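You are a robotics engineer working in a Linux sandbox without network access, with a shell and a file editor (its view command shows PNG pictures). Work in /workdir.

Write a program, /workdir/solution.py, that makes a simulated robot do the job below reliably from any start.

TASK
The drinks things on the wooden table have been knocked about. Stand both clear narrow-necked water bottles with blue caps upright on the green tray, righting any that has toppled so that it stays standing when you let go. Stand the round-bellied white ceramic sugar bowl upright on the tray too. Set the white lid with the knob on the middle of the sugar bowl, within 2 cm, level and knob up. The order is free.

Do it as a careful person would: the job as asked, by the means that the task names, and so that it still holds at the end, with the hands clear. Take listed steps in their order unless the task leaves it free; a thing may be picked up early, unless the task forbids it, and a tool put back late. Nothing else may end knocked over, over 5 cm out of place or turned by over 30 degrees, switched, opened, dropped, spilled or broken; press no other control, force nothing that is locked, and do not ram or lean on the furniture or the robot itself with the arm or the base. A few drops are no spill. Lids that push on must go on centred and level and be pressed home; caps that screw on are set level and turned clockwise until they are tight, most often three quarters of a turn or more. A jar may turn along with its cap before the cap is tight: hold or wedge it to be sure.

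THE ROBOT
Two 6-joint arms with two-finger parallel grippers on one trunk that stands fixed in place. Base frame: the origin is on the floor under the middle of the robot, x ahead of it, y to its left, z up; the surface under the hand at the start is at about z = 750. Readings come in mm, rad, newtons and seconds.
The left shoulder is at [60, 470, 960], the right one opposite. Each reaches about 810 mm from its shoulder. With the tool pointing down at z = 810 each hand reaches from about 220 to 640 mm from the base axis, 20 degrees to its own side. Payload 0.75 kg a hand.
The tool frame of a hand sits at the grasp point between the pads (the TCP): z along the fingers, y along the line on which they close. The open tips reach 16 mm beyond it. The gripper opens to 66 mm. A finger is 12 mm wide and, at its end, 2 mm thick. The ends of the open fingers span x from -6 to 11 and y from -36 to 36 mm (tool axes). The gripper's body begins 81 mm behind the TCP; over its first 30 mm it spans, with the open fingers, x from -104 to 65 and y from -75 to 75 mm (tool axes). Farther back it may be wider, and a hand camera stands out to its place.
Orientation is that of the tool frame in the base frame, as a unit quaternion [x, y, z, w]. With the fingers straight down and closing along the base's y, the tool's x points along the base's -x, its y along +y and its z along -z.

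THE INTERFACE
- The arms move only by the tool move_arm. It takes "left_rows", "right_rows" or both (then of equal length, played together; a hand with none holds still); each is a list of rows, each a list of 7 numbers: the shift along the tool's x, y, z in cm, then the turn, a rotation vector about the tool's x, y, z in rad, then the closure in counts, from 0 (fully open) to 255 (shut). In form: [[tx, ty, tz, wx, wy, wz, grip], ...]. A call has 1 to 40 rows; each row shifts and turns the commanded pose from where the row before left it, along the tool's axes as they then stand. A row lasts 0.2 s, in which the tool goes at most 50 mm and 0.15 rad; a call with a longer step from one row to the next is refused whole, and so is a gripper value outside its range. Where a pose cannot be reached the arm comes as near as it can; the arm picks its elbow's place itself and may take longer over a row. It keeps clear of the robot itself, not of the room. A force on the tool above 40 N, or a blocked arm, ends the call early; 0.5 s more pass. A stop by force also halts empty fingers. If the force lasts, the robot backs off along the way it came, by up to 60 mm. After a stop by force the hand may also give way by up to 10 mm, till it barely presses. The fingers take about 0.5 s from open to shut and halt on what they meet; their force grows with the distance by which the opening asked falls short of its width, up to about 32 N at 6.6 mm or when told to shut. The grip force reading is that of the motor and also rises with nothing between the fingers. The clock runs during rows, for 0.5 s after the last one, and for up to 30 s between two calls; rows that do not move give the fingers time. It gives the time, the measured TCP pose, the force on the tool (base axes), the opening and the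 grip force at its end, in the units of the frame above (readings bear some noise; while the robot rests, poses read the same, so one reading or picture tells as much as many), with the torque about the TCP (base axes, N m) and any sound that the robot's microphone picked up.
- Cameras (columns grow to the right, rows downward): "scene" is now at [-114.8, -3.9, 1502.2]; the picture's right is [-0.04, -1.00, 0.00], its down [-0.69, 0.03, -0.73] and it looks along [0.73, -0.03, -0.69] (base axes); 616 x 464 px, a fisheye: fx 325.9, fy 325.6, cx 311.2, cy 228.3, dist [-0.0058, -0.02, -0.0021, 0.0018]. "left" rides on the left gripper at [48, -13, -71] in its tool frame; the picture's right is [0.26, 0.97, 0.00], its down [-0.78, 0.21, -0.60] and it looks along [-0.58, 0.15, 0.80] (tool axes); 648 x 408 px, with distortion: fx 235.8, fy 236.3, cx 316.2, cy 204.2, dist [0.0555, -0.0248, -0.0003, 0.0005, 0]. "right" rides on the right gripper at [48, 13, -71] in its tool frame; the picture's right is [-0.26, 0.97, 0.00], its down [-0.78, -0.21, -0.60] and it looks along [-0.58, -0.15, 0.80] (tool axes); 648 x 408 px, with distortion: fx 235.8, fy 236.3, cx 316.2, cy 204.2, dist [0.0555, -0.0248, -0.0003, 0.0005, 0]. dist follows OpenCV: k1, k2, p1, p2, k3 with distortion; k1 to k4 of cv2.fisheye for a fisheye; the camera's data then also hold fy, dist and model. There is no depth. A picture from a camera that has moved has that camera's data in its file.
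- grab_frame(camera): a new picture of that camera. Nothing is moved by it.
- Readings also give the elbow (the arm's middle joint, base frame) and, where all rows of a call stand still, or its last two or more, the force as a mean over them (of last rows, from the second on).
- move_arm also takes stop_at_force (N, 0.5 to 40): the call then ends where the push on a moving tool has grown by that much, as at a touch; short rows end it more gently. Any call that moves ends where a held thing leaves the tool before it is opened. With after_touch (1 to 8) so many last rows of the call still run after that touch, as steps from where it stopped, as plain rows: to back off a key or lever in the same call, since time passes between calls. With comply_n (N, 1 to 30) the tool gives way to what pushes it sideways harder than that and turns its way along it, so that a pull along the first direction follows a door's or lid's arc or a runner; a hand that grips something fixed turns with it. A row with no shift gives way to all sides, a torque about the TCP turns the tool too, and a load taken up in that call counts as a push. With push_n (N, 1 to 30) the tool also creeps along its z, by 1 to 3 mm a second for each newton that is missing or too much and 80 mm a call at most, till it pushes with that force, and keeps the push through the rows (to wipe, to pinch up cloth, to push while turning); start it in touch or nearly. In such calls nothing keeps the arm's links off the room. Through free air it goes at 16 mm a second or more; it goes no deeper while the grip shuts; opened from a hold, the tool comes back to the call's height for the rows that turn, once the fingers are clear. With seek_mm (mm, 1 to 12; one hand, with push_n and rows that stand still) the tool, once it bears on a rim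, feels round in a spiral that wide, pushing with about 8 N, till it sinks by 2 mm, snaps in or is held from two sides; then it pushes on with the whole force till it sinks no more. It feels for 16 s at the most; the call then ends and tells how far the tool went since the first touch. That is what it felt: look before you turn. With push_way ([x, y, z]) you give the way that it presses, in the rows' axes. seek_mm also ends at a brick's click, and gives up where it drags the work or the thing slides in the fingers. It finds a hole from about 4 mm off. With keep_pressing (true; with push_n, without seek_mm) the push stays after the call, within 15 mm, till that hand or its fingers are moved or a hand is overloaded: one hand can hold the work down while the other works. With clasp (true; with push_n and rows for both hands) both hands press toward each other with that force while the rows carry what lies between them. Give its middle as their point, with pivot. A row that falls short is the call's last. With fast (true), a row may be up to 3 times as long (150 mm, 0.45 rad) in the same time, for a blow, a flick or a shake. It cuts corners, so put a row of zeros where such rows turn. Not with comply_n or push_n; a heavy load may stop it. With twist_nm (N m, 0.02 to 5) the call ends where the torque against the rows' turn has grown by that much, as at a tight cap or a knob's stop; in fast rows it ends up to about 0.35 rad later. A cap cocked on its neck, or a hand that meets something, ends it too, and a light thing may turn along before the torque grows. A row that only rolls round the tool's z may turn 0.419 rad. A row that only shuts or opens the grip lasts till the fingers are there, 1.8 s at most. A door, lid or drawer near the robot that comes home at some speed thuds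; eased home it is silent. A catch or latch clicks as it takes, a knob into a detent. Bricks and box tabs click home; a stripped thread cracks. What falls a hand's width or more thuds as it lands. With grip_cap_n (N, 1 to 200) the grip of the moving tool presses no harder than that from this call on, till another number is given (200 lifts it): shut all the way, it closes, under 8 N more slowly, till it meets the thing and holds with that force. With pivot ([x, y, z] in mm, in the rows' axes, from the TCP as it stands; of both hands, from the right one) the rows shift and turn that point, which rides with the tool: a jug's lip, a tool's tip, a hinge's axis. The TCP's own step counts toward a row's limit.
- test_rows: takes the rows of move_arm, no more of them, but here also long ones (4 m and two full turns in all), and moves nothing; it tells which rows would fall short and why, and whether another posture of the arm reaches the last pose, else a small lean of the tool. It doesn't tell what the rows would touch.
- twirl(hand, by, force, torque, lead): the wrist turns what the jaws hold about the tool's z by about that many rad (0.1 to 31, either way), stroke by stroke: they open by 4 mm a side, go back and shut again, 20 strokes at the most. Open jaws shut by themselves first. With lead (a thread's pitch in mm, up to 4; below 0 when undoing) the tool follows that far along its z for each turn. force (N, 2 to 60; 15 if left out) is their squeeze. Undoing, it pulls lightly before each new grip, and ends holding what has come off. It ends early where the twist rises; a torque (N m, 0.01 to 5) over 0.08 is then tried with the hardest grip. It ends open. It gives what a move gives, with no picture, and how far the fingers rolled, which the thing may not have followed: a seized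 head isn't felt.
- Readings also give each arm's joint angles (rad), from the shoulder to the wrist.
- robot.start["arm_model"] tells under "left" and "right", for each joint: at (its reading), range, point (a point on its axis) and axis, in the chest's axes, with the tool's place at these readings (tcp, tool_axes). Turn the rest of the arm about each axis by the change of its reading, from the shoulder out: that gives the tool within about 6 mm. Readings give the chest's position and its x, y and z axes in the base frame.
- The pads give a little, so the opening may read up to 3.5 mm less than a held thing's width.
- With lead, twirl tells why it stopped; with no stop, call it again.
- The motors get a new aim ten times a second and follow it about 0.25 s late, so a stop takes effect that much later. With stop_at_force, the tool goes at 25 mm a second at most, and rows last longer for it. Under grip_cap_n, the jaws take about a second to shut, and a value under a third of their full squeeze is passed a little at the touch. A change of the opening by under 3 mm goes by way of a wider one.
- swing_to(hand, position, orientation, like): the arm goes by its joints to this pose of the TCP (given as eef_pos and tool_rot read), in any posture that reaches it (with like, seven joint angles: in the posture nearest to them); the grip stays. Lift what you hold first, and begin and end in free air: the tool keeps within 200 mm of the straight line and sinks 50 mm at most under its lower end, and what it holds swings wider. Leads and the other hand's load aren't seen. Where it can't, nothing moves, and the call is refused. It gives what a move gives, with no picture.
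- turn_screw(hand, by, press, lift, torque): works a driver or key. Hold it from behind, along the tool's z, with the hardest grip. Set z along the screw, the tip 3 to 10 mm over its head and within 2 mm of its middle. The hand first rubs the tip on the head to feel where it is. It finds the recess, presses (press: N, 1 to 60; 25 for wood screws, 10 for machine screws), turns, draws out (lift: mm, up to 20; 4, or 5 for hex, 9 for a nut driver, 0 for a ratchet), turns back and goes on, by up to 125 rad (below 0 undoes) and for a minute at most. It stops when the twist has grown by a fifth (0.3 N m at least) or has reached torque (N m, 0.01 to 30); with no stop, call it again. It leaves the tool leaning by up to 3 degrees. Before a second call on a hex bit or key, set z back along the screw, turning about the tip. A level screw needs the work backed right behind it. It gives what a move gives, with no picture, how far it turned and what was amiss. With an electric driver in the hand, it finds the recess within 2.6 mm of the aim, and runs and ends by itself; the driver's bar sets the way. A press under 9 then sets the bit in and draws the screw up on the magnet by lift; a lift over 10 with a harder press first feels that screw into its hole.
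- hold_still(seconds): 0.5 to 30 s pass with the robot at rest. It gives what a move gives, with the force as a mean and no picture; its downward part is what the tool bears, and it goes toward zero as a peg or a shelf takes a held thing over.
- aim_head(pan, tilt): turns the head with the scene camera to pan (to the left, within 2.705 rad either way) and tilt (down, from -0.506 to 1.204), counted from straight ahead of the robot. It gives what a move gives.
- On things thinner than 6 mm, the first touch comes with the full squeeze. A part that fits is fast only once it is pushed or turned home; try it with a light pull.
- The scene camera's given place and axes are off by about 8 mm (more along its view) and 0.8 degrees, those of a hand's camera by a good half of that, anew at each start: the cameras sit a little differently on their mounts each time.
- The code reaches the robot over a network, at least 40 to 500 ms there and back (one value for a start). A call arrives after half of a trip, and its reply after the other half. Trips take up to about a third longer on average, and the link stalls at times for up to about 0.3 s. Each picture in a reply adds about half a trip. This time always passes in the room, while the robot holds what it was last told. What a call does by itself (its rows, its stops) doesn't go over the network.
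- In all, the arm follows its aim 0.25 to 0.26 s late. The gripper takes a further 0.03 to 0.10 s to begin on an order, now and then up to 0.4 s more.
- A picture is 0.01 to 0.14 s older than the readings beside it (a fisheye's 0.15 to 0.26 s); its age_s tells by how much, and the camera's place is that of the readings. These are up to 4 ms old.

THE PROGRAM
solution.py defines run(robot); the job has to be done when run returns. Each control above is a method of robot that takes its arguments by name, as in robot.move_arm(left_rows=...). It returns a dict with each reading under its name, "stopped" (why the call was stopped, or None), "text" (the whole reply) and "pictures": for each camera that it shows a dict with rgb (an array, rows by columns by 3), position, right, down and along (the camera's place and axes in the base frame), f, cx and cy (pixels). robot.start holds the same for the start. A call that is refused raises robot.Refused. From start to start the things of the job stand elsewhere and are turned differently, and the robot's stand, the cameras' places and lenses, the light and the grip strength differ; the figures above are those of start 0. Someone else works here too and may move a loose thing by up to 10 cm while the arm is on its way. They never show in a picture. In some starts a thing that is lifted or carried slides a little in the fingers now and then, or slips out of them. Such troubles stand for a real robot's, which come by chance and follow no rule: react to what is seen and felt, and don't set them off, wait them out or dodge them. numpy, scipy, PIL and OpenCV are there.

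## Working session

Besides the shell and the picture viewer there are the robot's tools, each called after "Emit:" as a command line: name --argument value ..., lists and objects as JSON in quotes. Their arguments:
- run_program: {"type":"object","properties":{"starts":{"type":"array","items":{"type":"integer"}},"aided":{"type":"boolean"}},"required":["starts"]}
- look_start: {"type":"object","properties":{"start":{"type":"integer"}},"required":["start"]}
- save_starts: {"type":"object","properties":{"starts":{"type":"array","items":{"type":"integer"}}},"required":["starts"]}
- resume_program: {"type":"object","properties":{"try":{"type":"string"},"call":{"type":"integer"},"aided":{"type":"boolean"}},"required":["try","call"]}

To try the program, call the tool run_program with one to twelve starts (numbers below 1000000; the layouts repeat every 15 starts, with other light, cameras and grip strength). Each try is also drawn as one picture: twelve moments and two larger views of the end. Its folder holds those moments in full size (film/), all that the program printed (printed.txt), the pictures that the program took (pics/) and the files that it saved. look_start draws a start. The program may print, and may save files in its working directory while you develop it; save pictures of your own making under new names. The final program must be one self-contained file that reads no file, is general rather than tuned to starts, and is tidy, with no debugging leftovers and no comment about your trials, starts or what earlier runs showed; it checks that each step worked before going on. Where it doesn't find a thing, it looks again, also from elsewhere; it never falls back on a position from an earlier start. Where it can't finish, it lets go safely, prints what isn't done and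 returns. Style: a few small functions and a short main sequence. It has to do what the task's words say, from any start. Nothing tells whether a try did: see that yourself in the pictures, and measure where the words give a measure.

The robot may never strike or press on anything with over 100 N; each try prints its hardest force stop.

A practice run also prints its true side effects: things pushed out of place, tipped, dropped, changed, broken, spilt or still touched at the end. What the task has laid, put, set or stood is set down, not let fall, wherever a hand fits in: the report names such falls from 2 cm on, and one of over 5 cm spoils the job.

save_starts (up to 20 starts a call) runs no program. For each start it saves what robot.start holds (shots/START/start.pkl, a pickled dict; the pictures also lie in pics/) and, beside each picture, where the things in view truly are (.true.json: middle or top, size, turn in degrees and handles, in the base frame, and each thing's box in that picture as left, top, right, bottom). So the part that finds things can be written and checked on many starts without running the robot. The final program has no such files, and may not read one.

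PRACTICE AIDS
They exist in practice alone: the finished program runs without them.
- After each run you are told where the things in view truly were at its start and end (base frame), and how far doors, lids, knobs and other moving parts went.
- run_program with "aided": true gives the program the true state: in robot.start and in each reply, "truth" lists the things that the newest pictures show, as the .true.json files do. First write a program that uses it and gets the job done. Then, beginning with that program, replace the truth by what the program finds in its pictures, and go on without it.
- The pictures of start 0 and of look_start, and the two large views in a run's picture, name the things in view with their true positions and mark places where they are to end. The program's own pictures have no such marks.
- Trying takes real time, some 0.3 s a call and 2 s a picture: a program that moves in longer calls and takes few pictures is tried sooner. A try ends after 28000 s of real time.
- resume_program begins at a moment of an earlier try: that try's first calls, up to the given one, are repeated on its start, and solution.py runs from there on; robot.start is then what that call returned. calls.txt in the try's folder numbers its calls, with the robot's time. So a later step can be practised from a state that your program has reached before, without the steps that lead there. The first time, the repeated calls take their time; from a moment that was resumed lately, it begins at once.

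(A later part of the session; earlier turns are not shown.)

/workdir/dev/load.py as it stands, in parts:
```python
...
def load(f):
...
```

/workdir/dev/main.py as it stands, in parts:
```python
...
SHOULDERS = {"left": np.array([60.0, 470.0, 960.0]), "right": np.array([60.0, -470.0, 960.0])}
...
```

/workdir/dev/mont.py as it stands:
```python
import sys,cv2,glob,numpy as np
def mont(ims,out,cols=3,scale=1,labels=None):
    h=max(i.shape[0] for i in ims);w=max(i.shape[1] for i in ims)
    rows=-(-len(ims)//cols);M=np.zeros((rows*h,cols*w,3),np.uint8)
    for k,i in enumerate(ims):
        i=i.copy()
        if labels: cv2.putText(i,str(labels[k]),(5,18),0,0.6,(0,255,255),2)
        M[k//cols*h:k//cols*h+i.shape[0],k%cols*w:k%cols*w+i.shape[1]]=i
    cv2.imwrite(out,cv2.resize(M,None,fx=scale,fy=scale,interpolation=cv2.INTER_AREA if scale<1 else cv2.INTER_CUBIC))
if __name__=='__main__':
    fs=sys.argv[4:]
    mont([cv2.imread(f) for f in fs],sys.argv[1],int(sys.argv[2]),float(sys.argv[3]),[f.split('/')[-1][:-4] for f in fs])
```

Emit:
run_program --starts '[507,600,601,602,603,604,605,606,607,608,609,610]'

```text
start 507: the program ran to its end; ended at 871 s after 419 calls; force stops 0; side effects: none; picture: runs/030_start507/film.png
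truly, at the start (base frame, mm): water bottle middle [347.0, -49.0, 781.0], turned 3.0 degrees; canteen tray top [660.0, 206.0, 754.0], turned -105.0 degrees; water bottle middle [305.0, -133.0, 856.0], turned -105.0 degrees; sugar bowl middle [274.0, 417.0, 782.0], turned 68.0 degrees; sugar bowl lid middle [351.0, 98.0, 768.0], turned -90.0 degrees; lid middle [305.0, -133.0, 960.0], turned -105.0 degrees; lid middle [352.0, -153.0, 781.0], turned 3.0 degrees; cup lid middle [478.0, -190.0, 765.0], turned -68.0 degrees; cup lid middle [478.0, -190.0, 759.0], turned 75.0 degrees; cup lid middle [481.0, -252.0, 782.0], turned -161.0 degrees; cup lid middle [609.0, -133.0, 765.0], turned -143.0 degrees; paper cup middle [270.0, 540.0, 805.0], turned -110.0 degrees; cup lid middle [609.0, -133.0, 759.0], turned 141.0 degrees; cup lid middle [567.0, -216.0, 771.0], turned -166.0 degrees; cup lid middle [478.0, -285.0, 759.0], turned 123.0 degrees; cup lid middle [582.0, -274.0, 799.0], turned -157.0 degrees
truly, at the end (base frame, mm): water bottle middle [547.0, 90.0, 860.0], turned 91.0 degrees; canteen tray top [660.0, 206.0, 754.0], turned -105.0 degrees; water bottle middle [598.0, 213.0, 860.0], turned -64.0 degrees; sugar bowl middle [628.0, 344.0, 786.0], turned 75.0 degrees; sugar bowl lid middle [629.0, 344.0, 830.0], turned -51.0 degrees; paper cup middle [270.0, 540.0, 805.0], turned -110.0 degrees; small basket lid middle [500.0, 746.0, 1036.0], turned -88.0 degrees; small lidded basket middle [500.0, 746.0, 992.0], turned -88.0 degrees; medium basket lid middle [500.0, 738.0, 948.0], turned -94.0 degrees; cup lid middle [478.0, -485.0, 765.0], turned -110.0 degrees; paper cup middle [250.0, 700.0, 805.0], turned -90.0 degrees; near box clip middle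 [624.0, 602.0, 911.0], turned to -0.0 degrees (shut 0.0, open 100.0); medium lidded basket middle [500.0, 738.0, 898.0], turned -94.0 degrees; cup lid middle [478.0, -485.0, 759.0], turned -83.0 degrees; cup lid middle [507.0, -578.0, 782.0], turned -75.0 degrees; cup lid middle [560.0, -510.0, 801.0], turned -154.0 degrees
truly, parts that move: near box clip turns from 0 (shut) to 100 (open) degrees: -0 at the start, -0 to -0 on the way, -0 at the end
moves|['bowll', 'lidl', 'bottr', 'bottl', 'bottr', 'bottl']

start 600: the program ran to its end; ended at 775 s after 428 calls; force stops 0; side effects: none; picture: runs/030_start600/film.png
truly, at the start (base frame, mm): water bottle middle [340.0, -50.0, 782.0], turned 1.0 degrees; canteen tray top [702.0, 209.0, 754.0], turned 96.0 degrees; water bottle middle [314.0, -265.0, 856.0], turned 145.0 degrees; sugar bowl middle [409.0, 275.0, 782.0], turned -71.0 degrees; sugar bowl lid middle [351.0, 98.0, 768.0], turned -90.0 degrees; lid middle [314.0, -265.0, 960.0], turned 145.0 degrees; lid middle [343.0, -153.0, 782.0], turned 1.0 degrees; cup lid middle [478.0, -190.0, 765.0], turned -68.0 degrees; cup lid middle [478.0, -190.0, 759.0], turned 75.0 degrees; cup lid middle [481.0, -252.0, 782.0], turned -161.0 degrees; cup lid middle [567.0, -216.0, 771.0], turned -166.0 degrees; cup lid middle [609.0, -133.0, 765.0], turned -143.0 degrees; cup lid middle [478.0, -285.0, 759.0], turned 123.0 degrees; cup lid middle [609.0, -133.0, 759.0], turned 141.0 degrees; paper cup middle [270.0, 540.0, 805.0], turned -110.0 degrees; cup lid middle [582.0, -274.0, 799.0], turned -157.0 degrees
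truly, at the end (base frame, mm): water bottle middle [748.0, 340.0, 860.0], turned 123.0 degrees; canteen tray top [702.0, 209.0, 754.0], turned 96.0 degrees; water bottle middle [639.0, 184.0, 860.0], turned -162.0 degrees; sugar bowl middle [614.0, 325.0, 786.0], turned -62.0 degrees; sugar bowl lid middle [615.0, 325.0, 830.0], turned -56.0 degrees; paper cup middle [270.0, 540.0, 805.0], turned -110.0 degrees; small basket lid middle [500.0, 746.0, 1036.0], turned -88.0 degrees; small lidded basket middle [500.0, 746.0, 992.0], turned -88.0 degrees; medium basket lid middle [500.0, 738.0, 948.0], turned -94.0 degrees; cup lid middle [478.0, -485.0, 765.0], turned -110.0 degrees; paper cup middle [250.0, 700.0, 805.0], turned -90.0 degrees; cup lid middle [478.0, -485.0, 759.0], turned -83.0 degrees; medium lidded basket middle [500.0, 738.0, 898.0], turned -94.0 degrees; cup lid middle [507.0, -578.0, 782.0], turned -75.0 degrees; near box clip middle [624.0, 602.0, 911.0], turned to -0.0 degrees (shut 0.0, open 100.0); cup lid middle [560.0, -510.0, 801.0], turned -154.0 degrees
truly, parts that move: near box clip turns from 0 (shut) to 100 (open) degrees: -0 at the start, -0 to -0 on the way, -0 at the end
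moves|['bowll', 'lidl', 'bottr', 'bottl', 'bottr', 'bottl']

start 601: the program ran to its end; ended at 730 s after 397 calls; force stops 0; side effects: none; picture: runs/030_start601/film.png
truly, at the start (base frame, mm): water bottle middle [340.0, -50.0, 782.0], turned 1.0 degrees; canteen tray top [582.0, 230.0, 754.0], turned 90.0 degrees; water bottle middle [281.0, -176.0, 856.0], turned 42.0 degrees; sugar bowl middle [308.0, 323.0, 782.0], turned 153.0 degrees; sugar bowl lid middle [351.0, 98.0, 768.0], turned -90.0 degrees; lid middle [281.0, -176.0, 960.0], turned 42.0 degrees; lid middle [343.0, -153.0, 782.0], turned 1.0 degrees; cup lid middle [478.0, -190.0, 765.0], turned -68.0 degrees; cup lid middle [478.0, -190.0, 759.0], turned 75.0 degrees; cup lid middle [481.0, -252.0, 782.0], turned -161.0 degrees; cup lid middle [609.0, -133.0, 765.0], turned -143.0 degrees; cup lid middle [567.0, -216.0, 771.0], turned -166.0 degrees; cup lid middle [609.0, -133.0, 759.0], turned 141.0 degrees; cup lid middle [478.0, -285.0, 759.0], turned 123.0 degrees; paper cup middle [270.0, 540.0, 805.0], turned -110.0 degrees; canteen tray middle [582.0, 230.0, 761.0], turned 90.0 degrees
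truly, at the end (base frame, mm): water bottle middle [517.0, 223.0, 860.0], turned 103.0 degrees; canteen tray top [582.0, 230.0, 754.0], turned 90.0 degrees; water bottle middle [641.0, 346.0, 860.0], turned 94.0 degrees; sugar bowl middle [521.0, 354.0, 786.0], turned 171.0 degrees; sugar bowl lid middle [521.0, 353.0, 830.0], turned -58.0 degrees; paper cup middle [270.0, 540.0, 805.0], turned -110.0 degrees; small basket lid middle [500.0, 746.0, 1036.0], turned -88.0 degrees; small lidded basket middle [500.0, 746.0, 992.0], turned -88.0 degrees; lid middle [517.0, 223.0, 964.0], turned 103.0 degrees; medium basket lid middle [500.0, 738.0, 948.0], turned -94.0 degrees; lid middle [641.0, 346.0, 964.0], turned 94.0 degrees; cup lid middle [478.0, -485.0, 765.0], turned -110.0 degrees; paper cup middle [250.0, 700.0, 805.0], turned -90.0 degrees; cup lid middle [478.0, -485.0, 759.0], turned -83.0 degrees; medium lidded basket middle [500.0, 738.0, 898.0], turned -94.0 degrees; cup lid middle [507.0, -578.0, 782.0], turned -75.0 degrees
truly, parts that move: near box clip turns from 0 (shut) to 100 (open) degrees: -0 at the start, -0 to -0 on the way, -0 at the end
moves|['bowll', 'bowll', 'lidl', 'bottr', 'bottl', 'bottr', 'bottl']|Trying again: the bowl is not where it was

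start 602: the program ran to its end; ended at 728 s after 394 calls; force stops 0; side effects: none; picture: runs/030_start602/film.png
truly, at the start (base frame, mm): water bottle middle [340.0, -100.0, 782.0], turned 1.0 degrees; canteen tray top [656.0, 150.0, 754.0], turned 97.0 degrees; water bottle middle [284.0, -326.0, 856.0], turned 179.0 degrees; sugar bowl middle [353.0, 312.0, 782.0], turned 93.0 degrees; sugar bowl lid middle [351.0, 48.0, 768.0], turned -90.0 degrees; lid middle [284.0, -326.0, 960.0], turned 179.0 degrees; near box clip middle [624.0, 552.0, 911.0], turned to -0.0 degrees (shut 0.0, open 100.0); paper cup middle [270.0, 490.0, 805.0], turned -110.0 degrees; lid middle [343.0, -203.0, 782.0], turned 1.0 degrees; power bank middle [772.0, 462.0, 930.0], turned -163.0 degrees; small basket lid middle [500.0, 696.0, 1036.0], turned -88.0 degrees; medium basket lid middle [500.0, 688.0, 948.0], turned -94.0 degrees; small lidded basket middle [500.0, 696.0, 992.0], turned -88.0 degrees; canteen tray middle [656.0, 150.0, 761.0], turned 97.0 degrees; medium lidded basket middle [500.0, 688.0, 898.0], turned -94.0 degrees; cup lid middle [478.0, -240.0, 765.0], turned -68.0 degrees
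truly, at the end (base frame, mm): water bottle middle [712.0, 288.0, 860.0], turned 105.0 degrees; canteen tray top [656.0, 150.0, 754.0], turned 97.0 degrees; water bottle middle [607.0, 123.0, 860.0], turned -120.0 degrees; sugar bowl middle [583.0, 261.0, 786.0], turned 97.0 degrees; sugar bowl lid middle [584.0, 261.0, 830.0], turned -59.0 degrees; small basket lid middle [500.0, 696.0, 1036.0], turned -88.0 degrees; paper cup middle [270.0, 490.0, 805.0], turned -110.0 degrees; small lidded basket middle [500.0, 696.0, 992.0], turned -88.0 degrees; medium basket lid middle [500.0, 688.0, 948.0], turned -94.0 degrees; paper cup middle [250.0, 650.0, 805.0], turned -90.0 degrees; medium lidded basket middle [500.0, 688.0, 898.0], turned -94.0 degrees; near box clip middle [624.0, 552.0, 911.0], turned to -0.0 degrees (shut 0.0, open 100.0); large basket lid middle [500.0, 680.0, 849.0], turned -87.0 degrees; cup lid middle [478.0, -535.0, 765.0], turned -110.0 degrees; cup lid middle [478.0, -535.0, 759.0], turned -83.0 degrees; cup lid middle [481.0, -302.0, 782.0], turned -161.0 degrees
truly, parts that move: near box clip turns from 0 (shut) to 100 (open) degrees: -0 at the start, -0 to -0 on the way, -0 at the end
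moves|['bowll', 'lidl', 'bottr', 'bottl', 'bottr', 'bottl']

start 603: the program ran to its end; ended at 748 s after 378 calls; force stops 12, the hardest at 40 N; side effects: none; picture: runs/030_start603/film.png
truly, at the start (base frame, mm): water bottle middle [340.0, -100.0, 782.0], turned 1.0 degrees; canteen tray top [679.0, 165.0, 754.0], turned 14.0 degrees; water bottle middle [241.0, -334.0, 856.0], turned -161.0 degrees; sugar bowl middle [280.0, 215.0, 782.0], turned 166.0 degrees; sugar bowl lid middle [351.0, 48.0, 768.0], turned -90.0 degrees; lid middle [241.0, -334.0, 960.0], turned -161.0 degrees; lid middle [343.0, -203.0, 782.0], turned 1.0 degrees; paper cup middle [270.0, 490.0, 805.0], turned -110.0 degrees; cup lid middle [478.0, -240.0, 765.0], turned -68.0 degrees; cup lid middle [478.0, -240.0, 759.0], turned 75.0 degrees; cup lid middle [481.0, -302.0, 782.0], turned -161.0 degrees; near box clip middle [624.0, 552.0, 911.0], turned to -0.0 degrees (shut 0.0, open 100.0); cup lid middle [478.0, -335.0, 759.0], turned 123.0 degrees; cup lid middle [567.0, -266.0, 771.0], turned -166.0 degrees; small basket lid middle [500.0, 696.0, 1036.0], turned -88.0 degrees; cup lid middle [609.0, -183.0, 765.0], turned -143.0 degrees
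truly, at the end (base frame, mm): water bottle middle [693.0, 267.0, 860.0], turned 119.0 degrees; canteen tray top [679.0, 165.0, 754.0], turned 14.0 degrees; water bottle middle [657.0, 136.0, 860.0], turned -105.0 degrees; sugar bowl middle [541.0, 206.0, 786.0], turned -176.0 degrees; sugar bowl lid middle [542.0, 206.0, 830.0], turned -67.0 degrees; small basket lid middle [500.0, 696.0, 1036.0], turned -88.0 degrees; small lidded basket middle [500.0, 696.0, 992.0], turned -88.0 degrees; paper cup middle [270.0, 490.0, 805.0], turned -110.0 degrees; medium basket lid middle [500.0, 688.0, 948.0], turned -94.0 degrees; paper cup middle [250.0, 650.0, 805.0], turned -90.0 degrees; medium lidded basket middle [500.0, 688.0, 898.0], turned -94.0 degrees; near box clip middle [624.0, 552.0, 911.0], turned to -0.0 degrees (shut 0.0, open 100.0); cup lid middle [478.0, -535.0, 765.0], turned -110.0 degrees; large basket lid middle [500.0, 680.0, 849.0], turned -87.0 degrees; cup lid middle [478.0, -535.0, 759.0], turned -83.0 degrees; cup lid middle [560.0, -560.0, 801.0], turned -154.0 degrees
truly, parts that move: near box clip turns from 0 (shut) to 100 (open) degrees: -0 at the start, -0 to -0 on the way, -0 at the end
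moves|['bowll', 'lidl', 'bottr', 'bottl', 'bottr', 'bottl']|STOP left [ -0.4 667.2 965.    1.3   0. ] 478.0 t: stopped in row 4 (left hand): the force|STOP left [ -0.4 665.5 964.4   1.3  -0. ] 476.0 t: stopped in row 5 (left hand): the force|STOP left [ -0.4 664.3 964.4   1.3  -0. ] 475.0 t: stopped in row 6 (left hand): the force|STOP left [ -0.4 661.6 965.3   1.3  -0. ] 472.0 t: stopped in row 4 (left hand): the force|STOP left [ -0.4 660.9 965.1   1.3   0. ] 471.0 t: stopped in row 3 (left hand): the force|STOP left [ -0.4 660.  966.1   1.3  -0. ] 470.0 t: stopped in row 4 (left hand): the force|STOP left [ -0.4 657.2 964.8   1.3   0. ] 468.0 t: stopped in row 5 (left hand): the force|Trying again: the left arm stopped short: stopped in row 5 (left hand): the force on the t|STOP left [ -0.5 670.5 977.4   1.3   0. ] 482.0 t: stopped in row 17 (left hand): the forc|STOP left [ -0.5 668.4 972.8   1.3  -0. ] 479.0 t: stopped in row 7 (left hand): the force|STOP left [ -0.5 667.6 971.8   1.3  -0. ] 479.0 t: stopped in row 6 (left hand): the force|STOP left [ -0.5 667.9 973.2   1.3  -0. ] 479.0 t: stopped in row 6 (left hand): the force|STOP left [ -0.5 668.2 973.5   1.3  -0. ] 479.0 t: stopped in row 6 (left hand): the force|STOP left [  -1.   343.3 1116.9    1.3    0. ] 250.0 t: out of reach

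start 604: the program ran to its end; ended at 959 s after 451 calls; force stops 0; side effects: none; picture: runs/030_start604/film.png
truly, at the start (base frame, mm): water bottle middle [340.0, 0.0, 782.0], turned 1.0 degrees; canteen tray top [576.0, 266.0, 754.0], turned -88.0 degrees; water bottle middle [235.0, -287.0, 856.0], turned 144.0 degrees; sugar bowl middle [316.0, 372.0, 782.0], turned -84.0 degrees; sugar bowl lid middle [351.0, 148.0, 768.0], turned -90.0 degrees; lid middle [343.0, -103.0, 782.0], turned 1.0 degrees; cup lid middle [478.0, -140.0, 765.0], turned -68.0 degrees; cup lid middle [478.0, -140.0, 759.0], turned 75.0 degrees; lid middle [235.0, -287.0, 960.0], turned 144.0 degrees; cup lid middle [481.0, -202.0, 782.0], turned -161.0 degrees; cup lid middle [567.0, -166.0, 771.0], turned -166.0 degrees; cup lid middle [478.0, -235.0, 759.0], turned 123.0 degrees; cup lid middle [609.0, -83.0, 765.0], turned -143.0 degrees; cup lid middle [609.0, -83.0, 759.0], turned 141.0 degrees; cup lid middle [582.0, -224.0, 799.0], turned -157.0 degrees; cup lid middle [590.0, -188.0, 759.0], turned -179.0 degrees
truly, at the end (base frame, mm): water bottle middle [512.0, 257.0, 860.0], turned 82.0 degrees; canteen tray top [576.0, 266.0, 754.0], turned -88.0 degrees; water bottle middle [660.0, 398.0, 860.0], turned -138.0 degrees; sugar bowl middle [505.0, 388.0, 786.0], turned -61.0 degrees; sugar bowl lid middle [505.0, 389.0, 830.0], turned -57.0 degrees; lid middle [512.0, 257.0, 964.0], turned 82.0 degrees; paper cup middle [270.0, 590.0, 805.0], turned -110.0 degrees; small basket lid middle [500.0, 796.0, 1036.0], turned -88.0 degrees; lid middle [660.0, 398.0, 964.0], turned -138.0 degrees; small lidded basket middle [500.0, 796.0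, 992.0], turned -88.0 degrees; cup lid middle [478.0, -435.0, 765.0], turned -110.0 degrees; cup lid middle [507.0, -528.0, 782.0], turned -75.0 degrees; cup lid middle [478.0, -435.0, 759.0], turned -83.0 degrees; medium basket lid middle [500.0, 788.0, 948.0], turned -94.0 degrees; cup lid middle [478.0, -551.0, 759.0], turned -41.0 degrees; cup lid middle [560.0, -460.0, 801.0], turned -154.0 degrees
truly, parts that move: near box clip turns from 0 (shut) to 100 (open) degrees: -0 at the start, -0 to -0 on the way, -0 at the end
moves|['bowll', 'bowll', 'bowll', 'lidl', 'bottr', 'bottl', 'bottr', 'bottl']|Trying again: the bowl is not where it was|Trying again: the bowl is not where it was

start 605: the program ran to its end; ended at 710 s after 390 calls; force stops 0; side effects: none; picture: runs/030_start605/film.png
truly, at the start (base frame, mm): water bottle middle [340.0, -100.0, 782.0], turned 1.0 degrees; canteen tray top [608.0, 179.0, 754.0], turned -86.0 degrees; water bottle middle [331.0, -347.0, 856.0], turned -164.0 degrees; sugar bowl middle [276.0, 264.0, 782.0], turned -23.0 degrees; sugar bowl lid middle [351.0, 48.0, 768.0], turned -90.0 degrees; lid middle [331.0, -347.0, 960.0], turned -165.0 degrees; lid middle [343.0, -203.0, 782.0], turned 1.0 degrees; cup lid middle [478.0, -240.0, 765.0], turned -68.0 degrees; cup lid middle [478.0, -240.0, 759.0], turned 75.0 degrees; cup lid middle [481.0, -302.0, 782.0], turned -161.0 degrees; paper cup middle [270.0, 490.0, 805.0], turned -110.0 degrees
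truly, at the end (base frame, mm): water bottle middle [556.0, 163.0, 860.0], turned 73.0 degrees; canteen tray top [608.0, 179.0, 754.0], turned -86.0 degrees; water bottle middle [681.0, 324.0, 860.0], turned -78.0 degrees; sugar bowl middle [536.0, 296.0, 786.0], turned -6.0 degrees; sugar bowl lid middle [536.0, 295.0, 830.0], turned -58.0 degrees; small basket lid middle [500.0, 696.0, 1036.0], turned -88.0 degrees; small lidded basket middle [500.0, 696.0, 992.0], turned -88.0 degrees; paper cup middle [270.0, 490.0, 805.0], turned -110.0 degrees; medium basket lid middle [500.0, 688.0, 948.0], turned -94.0 degrees; paper cup middle [250.0, 650.0, 805.0], turned -90.0 degrees; medium lidded basket middle [500.0, 688.0, 898.0], turned -94.0 degrees; near box clip middle [624.0, 552.0, 911.0], turned to -0.0 degrees (shut 0.0, open 100.0); large basket lid middle [500.0, 680.0, 849.0], turned -87.0 degrees; cup lid middle [478.0, -535.0, 765.0], turned -110.0 degrees; cup lid middle [478.0, -535.0, 759.0], turned -83.0 degrees; cup lid middle [481.0, -302.0, 782.0], turned -161.0 degrees
truly, parts that move: near box clip turns from 0 (shut) to 100 (open) degrees: -0 at the start, -0 to -0 on the way, -0 at the end
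moves|['bowll', 'lidl', 'bottr', 'bottl', 'bottr', 'bottl']

start 606: the program ran to its end; ended at 974 s after 426 calls; force stops 0; side effects: none; picture: runs/030_start606/film.png
truly, at the start (base frame, mm): water bottle middle [340.0, -50.0, 782.0], turned 1.0 degrees; canteen tray top [648.0, 127.0, 754.0], turned -2.0 degrees; water bottle middle [230.0, -199.0, 856.0], turned 146.0 degrees; sugar bowl middle [382.0, 380.0, 782.0], turned 61.0 degrees; sugar bowl lid middle [351.0, 98.0, 768.0], turned -90.0 degrees; lid middle [230.0, -199.0, 960.0], turned 146.0 degrees; lid middle [343.0, -153.0, 782.0], turned 1.0 degrees; cup lid middle [478.0, -190.0, 765.0], turned -68.0 degrees; cup lid middle [478.0, -190.0, 759.0], turned 75.0 degrees; cup lid middle [481.0, -252.0, 782.0], turned -161.0 degrees; paper cup middle [270.0, 540.0, 805.0], turned -110.0 degrees; cup lid middle [478.0, -285.0, 759.0], turned 123.0 degrees; cup lid middle [609.0, -133.0, 765.0], turned -143.0 degrees; cup lid middle [567.0, -216.0, 771.0], turned -166.0 degrees; cup lid middle [609.0, -133.0, 759.0], turned 141.0 degrees; cup lid middle [582.0, -274.0, 799.0], turned -157.0 degrees
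truly, at the end (base frame, mm): water bottle middle [662.0, 226.0, 860.0], turned 112.0 degrees; canteen tray top [648.0, 127.0, 754.0], turned -2.0 degrees; water bottle middle [534.0, 64.0, 860.0], turned 165.0 degrees; sugar bowl middle [534.0, 194.0, 786.0], turned 45.0 degrees; sugar bowl lid middle [535.0, 194.0, 830.0], turned -72.0 degrees; paper cup middle [270.0, 540.0, 805.0], turned -110.0 degrees; small basket lid middle [500.0, 746.0, 1036.0], turned -88.0 degrees; small lidded basket middle [500.0, 746.0, 992.0], turned -88.0 degrees; medium basket lid middle [500.0, 738.0, 948.0], turned -94.0 degrees; paper cup middle [250.0, 700.0, 805.0], turned -90.0 degrees; cup lid middle [478.0, -485.0, 765.0], turned -110.0 degrees; medium lidded basket middle [500.0, 738.0, 898.0], turned -94.0 degrees; cup lid middle [478.0, -485.0, 759.0], turned -83.0 degrees; near box clip middle [624.0, 602.0, 911.0], turned to -0.0 degrees (shut 0.0, open 100.0); cup lid middle [507.0, -578.0, 782.0], turned -75.0 degrees; cup lid middle [560.0, -510.0, 801.0], turned -154.0 degrees
truly, parts that move: near box clip turns from 0 (shut) to 100 (open) degrees: -0 at the start, -0 to -0 on the way, -0 at the end
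moves|['bowll', 'bowll', 'lidl', 'bottr', 'bottl', 'bottr', 'bottl']|Trying again: the bowl is not where it was|STOP right [   1.   504.1 1104.7    1.2    0. ] 379.0 rt: out of reach

start 607: the program ran to its end; ended at 716 s after 399 calls; force stops 0; side effects: none; picture: runs/030_start607/film.png
truly, at the start (base frame, mm): water bottle middle [390.0, -50.0, 782.0], turned 1.0 degrees; canteen tray top [674.0, 204.0, 754.0], turned 90.0 degrees; water bottle middle [270.0, -234.0, 856.0], turned 84.0 degrees; sugar bowl middle [320.0, 309.0, 782.0], turned 112.0 degrees; sugar bowl lid middle [401.0, 98.0, 768.0], turned -90.0 degrees; lid middle [270.0, -234.0, 960.0], turned 84.0 degrees; lid middle [393.0, -153.0, 782.0], turned 1.0 degrees; cup lid middle [528.0, -190.0, 765.0], turned -68.0 degrees; cup lid middle [528.0, -190.0, 759.0], turned 75.0 degrees; cup lid middle [531.0, -252.0, 782.0], turned -161.0 degrees; cup lid middle [528.0, -285.0, 759.0], turned 123.0 degrees; paper cup middle [320.0, 540.0, 805.0], turned -110.0 degrees; cup lid middle [617.0, -216.0, 771.0], turned -166.0 degrees; cup lid middle [659.0, -133.0, 765.0], turned -143.0 degrees; cup lid middle [659.0, -133.0, 759.0], turned 141.0 degrees; cup lid middle [632.0, -274.0, 799.0], turned -157.0 degrees
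truly, at the end (base frame, mm): water bottle middle [731.0, 355.0, 860.0], turned 99.0 degrees; canteen tray top [674.0, 204.0, 754.0], turned 90.0 degrees; water bottle middle [617.0, 186.0, 860.0], turned 132.0 degrees; sugar bowl middle [608.0, 330.0, 786.0], turned 127.0 degrees; sugar bowl lid middle [609.0, 329.0, 830.0], turned -59.0 degrees; paper cup middle [320.0, 540.0, 805.0], turned -110.0 degrees; small basket lid middle [550.0, 746.0, 1036.0], turned -88.0 degrees; small lidded basket middle [550.0, 746.0, 992.0], turned -88.0 degrees; paper cup middle [300.0, 700.0, 805.0], turned -90.0 degrees; medium basket lid middle [550.0, 738.0, 948.0], turned -94.0 degrees; cup lid middle [528.0, -485.0, 765.0], turned -110.0 degrees; cup lid middle [528.0, -485.0, 759.0], turned -83.0 degrees; medium lidded basket middle [550.0, 738.0, 898.0], turned -94.0 degrees; cup lid middle [557.0, -578.0, 782.0], turned -75.0 degrees
truly, parts that move: near box clip turns from 0 (shut) to 100 (open) degrees: -0 at the start, -0 to -0 on the way, -0 at the end
moves|['bowll', 'lidl', 'bottr', 'bottl', 'bottr', 'bottl']

start 608: the program ran to its end; ended at 719 s after 383 calls; force stops 0; side effects: none; picture: runs/030_start608/film.png
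truly, at the start (base frame, mm): water bottle middle [390.0, 0.0, 782.0], turned 1.0 degrees; canteen tray top [708.0, 190.0, 754.0], turned 4.0 degrees; water bottle middle [264.0, -202.0, 856.0], turned -99.0 degrees; sugar bowl middle [312.0, 398.0, 782.0], turned 140.0 degrees; sugar bowl lid middle [401.0, 148.0, 768.0], turned -90.0 degrees; lid middle [264.0, -202.0, 960.0], turned -99.0 degrees; lid middle [393.0, -103.0, 782.0], turned 1.0 degrees; paper cup middle [320.0, 590.0, 805.0], turned -110.0 degrees; cup lid middle [528.0, -140.0, 765.0], turned -68.0 degrees; cup lid middle [528.0, -140.0, 759.0], turned 75.0 degrees; cup lid middle [531.0, -202.0, 782.0], turned -161.0 degrees; cup lid middle [528.0, -235.0, 759.0], turned 123.0 degrees; cup lid middle [617.0, -166.0, 771.0], turned -166.0 degrees; cup lid middle [659.0, -83.0, 765.0], turned -143.0 degrees
truly, at the end (base frame, mm): water bottle middle [726.0, 246.0, 860.0], turned 104.0 degrees; canteen tray top [708.0, 190.0, 754.0], turned 4.0 degrees; water bottle middle [586.0, 102.0, 860.0], turned -55.0 degrees; sugar bowl middle [578.0, 248.0, 786.0], turned 130.0 degrees; sugar bowl lid middle [578.0, 247.0, 830.0], turned -70.0 degrees; paper cup middle [320.0, 590.0, 805.0], turned -110.0 degrees; small basket lid middle [550.0, 796.0, 1036.0], turned -88.0 degrees; cup lid middle [528.0, -435.0, 765.0], turned -110.0 degrees; cup lid middle [557.0, -528.0, 782.0], turned -75.0 degrees; cup lid middle [528.0, -435.0, 759.0], turned -83.0 degrees; paper cup middle [300.0, 750.0, 805.0], turned -90.0 degrees; cup lid middle [528.0, -551.0, 759.0], turned -41.0 degrees; small lidded basket middle [550.0, 796.0, 992.0], turned -88.0 degrees
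truly, parts that move: near box clip turns from 0 (shut) to 100 (open) degrees: -0 at the start, -0 to -0 on the way, -0 at the end
moves|['bowll', 'lidl', 'bottr', 'bottl', 'bottr', 'bottl']|STOP left [  -1.   400.1 1101.4    1.2    0. ] 294.0 t: out of reach|STOP left [  -0.9  335.3 1105.4    1.3    0. ] 242.0 t: out of reach

start 609: the program ran to its end; ended at 729 s after 328 calls; force stops 0; side effects: none; picture: runs/030_start609/film.png
truly, at the start (base frame, mm): water bottle middle [340.0, 0.0, 782.0], turned 1.0 degrees; canteen tray top [678.0, 219.0, 754.0], turned -173.0 degrees; water bottle middle [272.0, -43.0, 856.0], turned -72.0 degrees; sugar bowl middle [274.0, 359.0, 782.0], turned -7.0 degrees; sugar bowl lid middle [351.0, 148.0, 768.0], turned -90.0 degrees; lid middle [272.0, -43.0, 960.0], turned -72.0 degrees; lid middle [343.0, -103.0, 782.0], turned 1.0 degrees; cup lid middle [478.0, -140.0, 765.0], turned -68.0 degrees; cup lid middle [478.0, -140.0, 759.0], turned 75.0 degrees; cup lid middle [481.0, -202.0, 782.0], turned -161.0 degrees; paper cup middle [270.0, 590.0, 805.0], turned -110.0 degrees; cup lid middle [478.0, -235.0, 759.0], turned 123.0 degrees; cup lid middle [567.0, -166.0, 771.0], turned -166.0 degrees; cup lid middle [609.0, -83.0, 765.0], turned -143.0 degrees; cup lid middle [609.0, -83.0, 759.0], turned 141.0 degrees; near box clip middle [624.0, 652.0, 911.0], turned to -0.0 degrees (shut 0.0, open 100.0)
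truly, at the end (base frame, mm): water bottle middle [559.0, 127.0, 860.0], turned 81.0 degrees; canteen tray top [678.0, 219.0, 754.0], turned -172.0 degrees; water bottle middle [665.0, 283.0, 860.0], turned -22.0 degrees; sugar bowl middle [557.0, 262.0, 786.0], turned -5.0 degrees; sugar bowl lid middle [558.0, 262.0, 830.0], turned -65.0 degrees; paper cup middle [270.0, 590.0, 805.0], turned -110.0 degrees; small basket lid middle [500.0, 796.0, 1036.0], turned -88.0 degrees; cup lid middle [478.0, -435.0, 765.0], turned -110.0 degrees; small lidded basket middle [500.0, 796.0, 992.0], turned -88.0 degrees; cup lid middle [507.0, -528.0, 782.0], turned -75.0 degrees; cup lid middle [478.0, -435.0, 759.0], turned -83.0 degrees; medium basket lid middle [500.0, 788.0, 948.0], turned -94.0 degrees; cup lid middle [478.0, -551.0, 759.0], turned -41.0 degrees; cup lid middle [560.0, -460.0, 801.0], turned -154.0 degrees; near box clip middle [624.0, 652.0, 911.0], turned to -0.0 degrees (shut 0.0, open 100.0); paper cup middle [250.0, 750.0, 805.0], turned -90.0 degrees
truly, parts that move: near box clip turns from 0 (shut) to 100 (open) degrees: -0 at the start, -0 to -0 on the way, -0 at the end
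moves|['bowll', 'lidl', 'bottl', 'bottr', 'bottl']

start 610: the program ran to its end; ended at 1115 s after 500 calls; force stops 0; side effects: none; picture: runs/030_start610/film.png
truly, at the start (base frame, mm): water bottle middle [343.0, -49.0, 782.0], turned 2.0 degrees; canteen tray top [664.0, 148.0, 754.0], turned -7.0 degrees; water bottle middle [318.0, -188.0, 856.0], turned -96.0 degrees; sugar bowl middle [315.0, 279.0, 782.0], turned 28.0 degrees; sugar bowl lid middle [351.0, 98.0, 768.0], turned -90.0 degrees; lid middle [318.0, -188.0, 960.0], turned -96.0 degrees; lid middle [347.0, -153.0, 782.0], turned 2.0 degrees; cup lid middle [478.0, -190.0, 765.0], turned -68.0 degrees; cup lid middle [478.0, -190.0, 759.0], turned 75.0 degrees; cup lid middle [481.0, -252.0, 782.0], turned -161.0 degrees; cup lid middle [567.0, -216.0, 771.0], turned -166.0 degrees; cup lid middle [478.0, -285.0, 759.0], turned 123.0 degrees; cup lid middle [609.0, -133.0, 765.0], turned -143.0 degrees; cup lid middle [609.0, -133.0, 759.0], turned 141.0 degrees; cup lid middle [582.0, -274.0, 799.0], turned -157.0 degrees; cup lid middle [590.0, -238.0, 759.0], turned -179.0 degrees
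truly, at the end (base frame, mm): water bottle middle [699.0, 216.0, 860.0], turned 107.0 degrees; canteen tray top [664.0, 148.0, 754.0], turned -7.0 degrees; water bottle middle [537.0, 102.0, 860.0], turned -57.0 degrees; sugar bowl middle [562.0, 228.0, 786.0], turned 42.0 degrees; sugar bowl lid middle [562.0, 227.0, 830.0], turned -70.0 degrees; paper cup middle [270.0, 540.0, 805.0], turned -110.0 degrees; small basket lid middle [500.0, 746.0, 1036.0], turned -88.0 degrees; small lidded basket middle [500.0, 746.0, 992.0], turned -88.0 degrees; medium basket lid middle [500.0, 738.0, 948.0], turned -94.0 degrees; paper cup middle [250.0, 700.0, 805.0], turned -90.0 degrees; cup lid middle [478.0, -485.0, 765.0], turned -110.0 degrees; cup lid middle [478.0, -485.0, 759.0], turned -83.0 degrees; medium lidded basket middle [500.0, 738.0, 898.0], turned -94.0 degrees; cup lid middle [507.0, -578.0, 782.0], turned -75.0 degrees; near box clip middle [624.0, 602.0, 911.0], turned to -0.0 degrees (shut 0.0, open 100.0); cup lid middle [560.0, -510.0, 801.0], turned -154.0 degrees
truly, parts that move: near box clip turns from 0 (shut) to 100 (open) degrees: -0 at the start, -0 to -0 on the way, -0 at the end
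moves|['bowll', 'lidl', 'bottr', 'bottl', 'bottr', 'bottl']|STOP left [  -0.9  340.1 1089.3    1.3    0. ] 233.0 t: out of reach
```

```bash
cd /workdir; grep -n -B8 -A8 "STOP left . -0.[45]" runs/030_start603/out.txt | cut -c1-130 | head -70; cd dev; cat > t_603.py <<'E'
from load import *
np.set_printoptions(precision=3,suppress=True,linewidth=200)
log,V=pickle.load(open('/workdir/runs/030_start603/log.pkl','rb'))
S=[i for i,r in enumerate(log[1:],1) if r.get('stopped')]
print(S)
for i in list(range(S[0]-9,S[6]+3)):
    r=log[i]
    if r['call'][0]!='move_arm': continue
    rows=np.array(r['call'][1]['left_rows'])
    print(i,len(rows),(rows[:,:3].sum(0)*10).round(1),rows[:,3:6].sum(0).round(3),np.round(r['left_eef_pos'],1),np.round(r['left_wrist_force']),np.round(r['left_torque'],2),np.delete(r['left_joint angles'],2),(r['stopped'] or '')[:16])
print(log[S[0]]['text'][:900])
E
python t_603.py
```

```text
80-    carry 29.9 [ 1.   0.1 -1.2] F [-14.  12.  -4.] D 395.0 sag 0
81-    carry 29.9 [-0.1 -0.9  0.9] F [-15.  13.  -3.] D 416.0 sag 0
82-    carry 29.9 [-0.4 -0.3 -2.7] F [-17.  13.  -4.] D 438.0 sag 0
83-    carry 29.9 [-0.6  0.2 -2.2] F [-15.  12.  -3.] D 457.0 sag 0
84-    carry 29.9 [ 1.1 -0.6  0.4] F [-18.  12.  -3.] D 469.0 sag 0
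85-    carry 29.9 [-0.1 -0.7 -2. ] F [-21.  11.  -2.] D 479.0 sag 0
86-    carry 29.9 [ 2.5  2.  -1.7] F [-20.  11.  -2.] D 488.0 sag 0
87-    carry 29.9 [ -3.3   0.3 -12.9] F [ 22. -11. -12.] D 485.0 sag 0
88:STOP left [ -0.4 667.2 965.    1.3   0. ] 478.0 t: stopped in row 4 (left hand): the force on
89:STOP left [ -0.4 665.5 964.4   1.3  -0. ] 476.0 t: stopped in row 5 (left hand): the force on
90:STOP left [ -0.4 664.3 964.4   1.3  -0. ] 475.0 t: stopped in row 6 (left hand): the force on
91:STOP left [ -0.4 661.6 965.3   1.3  -0. ] 472.0 t: stopped in row 4 (left hand): the force on
92-    carry 29.9 [  0.6   0.1 -15.8] F [ 13.  -6. -23.] D 473.0 sag 0
93:STOP left [ -0.4 660.9 965.1   1.3   0. ] 471.0 t: stopped in row 3 (left hand): the force on
94:STOP left [ -0.4 660.  966.1   1.3  -0. ] 470.0 t: stopped in row 4 (left hand): the force on
95:STOP left [ -0.4 657.2 964.8   1.3   0. ] 468.0 t: stopped in row 5 (left hand): the force on
96-Trying again: the left arm stopped short: stopped in row 5 (left hand): the force on the tool passed its limit at 40 N (the rea
97:STOP left [ -0.5 670.5 977.4   1.3   0. ] 482.0 t: stopped in row 17 (left hand): the force o
98:STOP left [ -0.5 668.4 972.8   1.3  -0. ] 479.0 t: stopped in row 7 (left hand): the force on
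99:STOP left [ -0.5 667.6 971.8   1.3  -0. ] 479.0 t: stopped in row 6 (left hand): the force on
100:STOP left [ -0.5 667.9 973.2   1.3  -0. ] 479.0 t: stopped in row 6 (left hand): the force on
101:STOP left [ -0.5 668.2 973.5   1.3  -0. ] 479.0 t: stopped in row 6 (left hand): the force on
102-    down [ 5.3  9.3 10.  11.7 11.8 15.9 20.1 24.2] [ 0.6  0.9 24.2]
103-    released [2.9 0.4 1.8]
104-survey tray[672, 160, 750]0.74 bowl[541, 204, 750]1.06 lid[541, 204, 808]inf bottle[652, 133, 959]0.93 bottle[336, -206, 782]0
105-move bottle right pitch 0.25 side 0 to [290.  90. 750.]
106-  see bottle [-0.5  1.4 -0. ] 0.93 [  1.1 -56.9   2.5] err [ 0.2 -0.5 -0.5]
107-  see bottle [-0.5 -0.1  1.8] 0.74 [  0.3 -56.9   3.5] err [ 0.1  0.5 -0.2]
108-  see bottle [-0.7  1.4  2.2] 0.84 [  1.7 -56.9   2.2] err [0.4 0.3 0.1]
109-  gripped 29.3 err [-0.8  0.2  0.8]
[235, 236, 237, 238, 240, 241, 242, 243, 244, 245, 246, 247]
226 7 [-12.5  23.5  18.4] [-0.041 -0.003 -0.009] [456.3  66.5 996.4] [-11.  12.  -1.] [ 0.34  0.33 -0.02] [ 0.792  0.267  1.969 -0.017 -0.403 -0.019] 
227 7 [-4.2 22.2 20.1] [-0.037  0.001 -0.008] [486.9  66.6 997.4] [-14.  12.  -4.] [-0.25 -0.16  0.04] [ 0.752  0.325  1.878 -0.035 -0.375 -0.002] 
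228 7 [-5.6 21.4 20.4] [-0.035 -0.001 -0.008] [516.   67.4 999.3] [-15.  13.  -3.] [-0.29 -0.22  0.02] [ 0.721  0.377  1.784 -0.023 -0.332 -0.019] 
229 7 [-1.9 20.6 22.2] [-0.032  0.005 -0.007] [546.2  67.8 995. ] [-17.  13.  -4.] [-0.2  -0.29 -0.05] [ 0.688  0.445  1.679 -0.035 -0.288 -0.002] 
230 7 [ 6.7 22.5 22.5] [-0.034 -0.005 -0.008] [576.4  71.9 983.4] [-15.  12.  -3.] [-0.06 -0.14  0.  ] [ 0.656  0.525  1.587 -0.009 -0.278 -0.024] 
231 5 [ 1.9 32.6 13.5] [-0.048 -0.002 -0.011] [606.6  91.6 979.6] [-18.  12.  -3.] [-0.12 -0.34 -0.04] [ 0.602  0.569  1.527 -0.037 -0.269  0.   ] 
232 4 [ 0.7 41.   8.7] [-0.06   0.004 -0.014] [636.1 120.7 975.9] [-21.  11.  -2.] [-0.09  0.01  0.04] [ 0.543  0.6    1.48  -0.04  -0.253  0.003] 
233 5 [-2.  40.9  8.5] [-0.059  0.003 -0.013] [667.1 152.1 977.3] [-20.  11.  -2.] [ 0.   -0.18 -0.05] [ 0.48   0.634  1.412 -0.04  -0.213  0.002] 
234 5 [-13.7  30.  -12.7] [-0.043 -0.015 -0.009] [674.2 177.8 965.8] [ 22. -11. -12.] [0.12 0.43 0.01] [ 0.442  0.634  1.438 -0.031 -0.216  0.   ] 
235 5 [ -8.5  30.3 -15.1] [-0.044 -0.027  0.004] [675.7 197.3 961. ] [-16.   9.  -0.] [ 0.1  -0.35 -0.01] [ 0.415  0.623  1.48  -0.023 -0.248 -0.024] stopped in row 4
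236 5 [-54.   17.2 -23. ] [-0.023 -0.095 -0.005] [675.9 200.9 960.5] [-8.  5. -2.] [-0.06 -0.39 -0.08] [ 0.408  0.62   1.491 -0.042 -0.26   0.007] stopped in row 5
237 6 [-55.4  13.1 -21.6] [-0.021 -0.091  0.009] [676.9 205.2 960.6] [-8.  6. -1.] [-0.09 -0.35 -0.05] [ 0.401  0.616  1.496 -0.051 -0.258  0.009] stopped in row 6
238 4 [-55.4   9.1 -20.2] [-0.017 -0.095  0.004] [674.9 207.7 960.9] [-4.  3. -1.] [-0.15 -0.33 -0.06] [ 0.401  0.607  1.51  -0.023 -0.264 -0.016] stopped in row 4
239 4 [-62.1   8.  -16.5] [-0.01  -0.107  0.005] [676.7 210.9 962.8] [ 13.  -6. -23.] [0.05 0.19 0.04] [ 0.394  0.607  1.508 -0.051 -0.271  0.002] 
240 5 [ -1.1  18.9 -12.4] [-0.028  0.007 -0.005] [676.9 215.1 960.9] [-6.  2. -0.] [-0.09 -0.04  0.07] [ 0.389  0.606  1.515 -0.04  -0.271 -0.007] stopped in row 3
241 6 [-63.3  20.1 -28.4] [-0.031 -0.098 -0.005] [676.8 217.4 960.7] [-3.  2. -1.] [-0.17 -0.23  0.02] [ 0.386  0.602  1.52  -0.044 -0.274  0.003] stopped in row 4
242 5 [-62.8  18.1 -27.2] [-0.029 -0.096  0.002] [675.3 220.9 960.6] [-10.   5.  -2.] [-0.08 -0.37 -0.02] [ 0.382  0.595  1.532 -0.038 -0.271 -0.007] stopped in row 5
243 40 [ -76.9 -237.1  -96. ] [ 0.355 -0.121  0.069] [649.9 137.7 973.3] [-12.   7.  -3.] [-0.15 -0.25 -0.02] [ 0.511  0.614  1.459 -0.023 -0.232 -0.023] stopped in row 1
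244 40 [ -49.4 -191.5 -140.8] [ 0.304 -0.1    0.044] [643.4 130.3 968.8] [-11.   7.  -3.] [-0.22 -0.25  0.  ] [ 0.524  0.614  1.47  -0.045 -0.234  0.01 ] stopped in row 7
clock: 483.0
left_eef_pos: [675.7, 197.3, 961.0]
left_tool_rot: [0.184, 0.778, -0.112, 0.59]
left_wrist_force: [-15.9, 8.8, -0.4]
left_torque: [0.1, -0.35, -0.01]
left_opening: 29.9
left_grasp_force: 33.5
left_joint angles: [0.415, 0.623, 0.0, 1.48, -0.023, -0.248, -0.024]
left_elbow: [263.0, 376.6, 1168.7]
right_eef_pos: [303.2, -475.3, 1133.8]
right_tool_rot: [0.013, 0.993, 0.003, 0.116]
right_wrist_force: [3.1, 0.8, 4.1]
right_torque: [0.02, 0.35, -0.04]
right_opening: 66.2
right_grasp_force: 0.1
right_joint angles: [-0.03, -0.503, 0.0, 1.815, 0.01, 1.599, -0.005]
right_elbow: [-32.8, -467.2, 1251.9]
left joints allow a turn about the tool's z of: [2.967, -3.142]
chest position: [-0.1, -0.1, 959.9]
chest axes: [[1.0, 0.0, 0.0], [0.0, 1.0, 0.0], [0.0, 0.0, 1.0]]
head pan, tilt: [0.0, 0.949]
stops so far: 1, the hardest at 40 N
stopped in row 4 (left hand): the force on the tool passed 
```

```bash
cd /workdir/dev; cat > t_force4.py <<'E'
from load import *
R=[]
for f in sorted(glob.glob('/workdir/runs/02[3-7]*/log.pkl')+glob.glob('/workdir/runs/03*/log.pkl')):
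    log,V=pickle.load(open(f,'rb'))
    best={}
    for i,r in enumerate(log[1:]):
        if r['call'][0]!='move_arm': continue
        h='left' if 'left_rows' in r['call'][1] else 'right'
        if r['call'][1][h+'_rows'][-1][6]!=255 or not 26<r[h+'_opening']<33: continue
        x,y,z=np.array(r[h+'_eef_pos'])-SHOULDERS[h]; F=np.array(r[h+'_wrist_force'])
        q=np.delete(r[h+'_joint angles'],2)
        out=F[:2]@[x,y]/np.hypot(x,y)
        R.append((int(f.split('start')[1][:3]),h=='left',np.hypot(x,y),np.pi-q[1]-q[2]-q[4],out,F[2],z,q[1],bool(r['stopped'])))
R=np.array(R,float); np.save('force4.npy',R)
for r in range(300,720,30):
    S=R[(R[:,2]>=r)&(R[:,2]<r+30)&(R[:,6]>-30)&(R[:,4]>8)]
    if len(S): 
        F=np.hypot(S[:,4],S[:,5]); k=np.argsort(-F)[:5]
        print(r,len(S),'med %.0f'%np.median(F),[(int(S[j,0]),'LR'[int(1-S[j,1])],round(S[j,3],1),round(F[j])) for j in k])
E
python t_force4.py
```

```text
300 5 med 12 [(606, 'R', np.float64(0.8), 14), (607, 'R', np.float64(0.8), 13), (411, 'R', np.float64(0.8), 12), (606, 'R', np.float64(0.8), 10), (405, 'R', np.float64(0.7), 9)]
330 10 med 18 [(606, 'L', np.float64(1.2), 21), (602, 'L', np.float64(1.3), 20), (407, 'L', np.float64(0.9), 19), (407, 'L', np.float64(0.9), 18), (411, 'L', np.float64(0.8), 18)]
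360 59 med 19 [(412, 'L', np.float64(1.3), 23), (606, 'L', np.float64(1.2), 23), (606, 'L', np.float64(1.2), 22), (603, 'L', np.float64(1.3), 22), (607, 'L', np.float64(1.3), 22)]
390 54 med 19 [(412, 'L', np.float64(1.3), 23), (401, 'L', np.float64(1.3), 22), (412, 'L', np.float64(1.4), 22), (603, 'L', np.float64(1.3), 22), (412, 'L', np.float64(1.3), 21)]
420 43 med 18 [(602, 'L', np.float64(1.3), 23), (412, 'L', np.float64(1.3), 23), (603, 'L', np.float64(1.3), 23), (603, 'L', np.float64(1.3), 22), (607, 'L', np.float64(0.8), 21)]
450 11 med 19 [(607, 'L', np.float64(1.3), 22), (608, 'L', np.float64(1.2), 20), (608, 'L', np.float64(1.3), 20), (609, 'L', np.float64(1.2), 20), (419, 'L', np.float64(0.8), 20)]
480 3 med 21 [(414, 'L', np.float64(0.8), 21), (609, 'L', np.float64(1.2), 21), (205, 'L', np.float64(0.8), 9)]
510 5 med 21 [(414, 'L', np.float64(0.8), 21), (305, 'R', np.float64(1.4), 21), (609, 'L', np.float64(1.2), 21), (408, 'L', np.float64(0.8), 20), (305, 'L', np.float64(0.8), 17)]
540 6 med 21 [(609, 'L', np.float64(1.2), 23), (414, 'L', np.float64(0.8), 23), (305, 'R', np.float64(1.2), 21), (305, 'R', np.float64(1.1), 21), (305, 'L', np.float64(0.8), 17)]
570 32 med 20 [(304, 'L', np.float64(0.8), 26), (304, 'L', np.float64(0.8), 26), (407, 'R', np.float64(1.2), 25), (305, 'L', np.float64(0.8), 25), (304, 'L', np.float64(0.8), 24)]
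600 70 med 21 [(410, 'L', np.float64(0.8), 29), (304, 'L', np.float64(0.8), 28), (304, 'L', np.float64(0.8), 27), (407, 'R', np.float64(1.3), 25), (404, 'R', np.float64(1.1), 25)]
630 110 med 22 [(411, 'L', np.float64(0.8), 31), (414, 'R', np.float64(1.0), 29), (305, 'L', np.float64(0.8), 29), (305, 'L', np.float64(0.8), 29), (411, 'L', np.float64(0.8), 28)]
660 109 med 18 [(419, 'L', np.float64(0.8), 37), (419, 'L', np.float64(0.8), 36), (402, 'L', np.float64(0.9), 35), (419, 'L', np.float64(0.8), 35), (402, 'L', np.float64(0.8), 29)]
690 29 med 22 [(401, 'R', np.float64(1.2), 31), (402, 'R', np.float64(1.4), 30), (402, 'R', np.float64(1.4), 30), (402, 'R', np.float64(1.5), 29), (401, 'R', np.float64(1.3), 28)]
```

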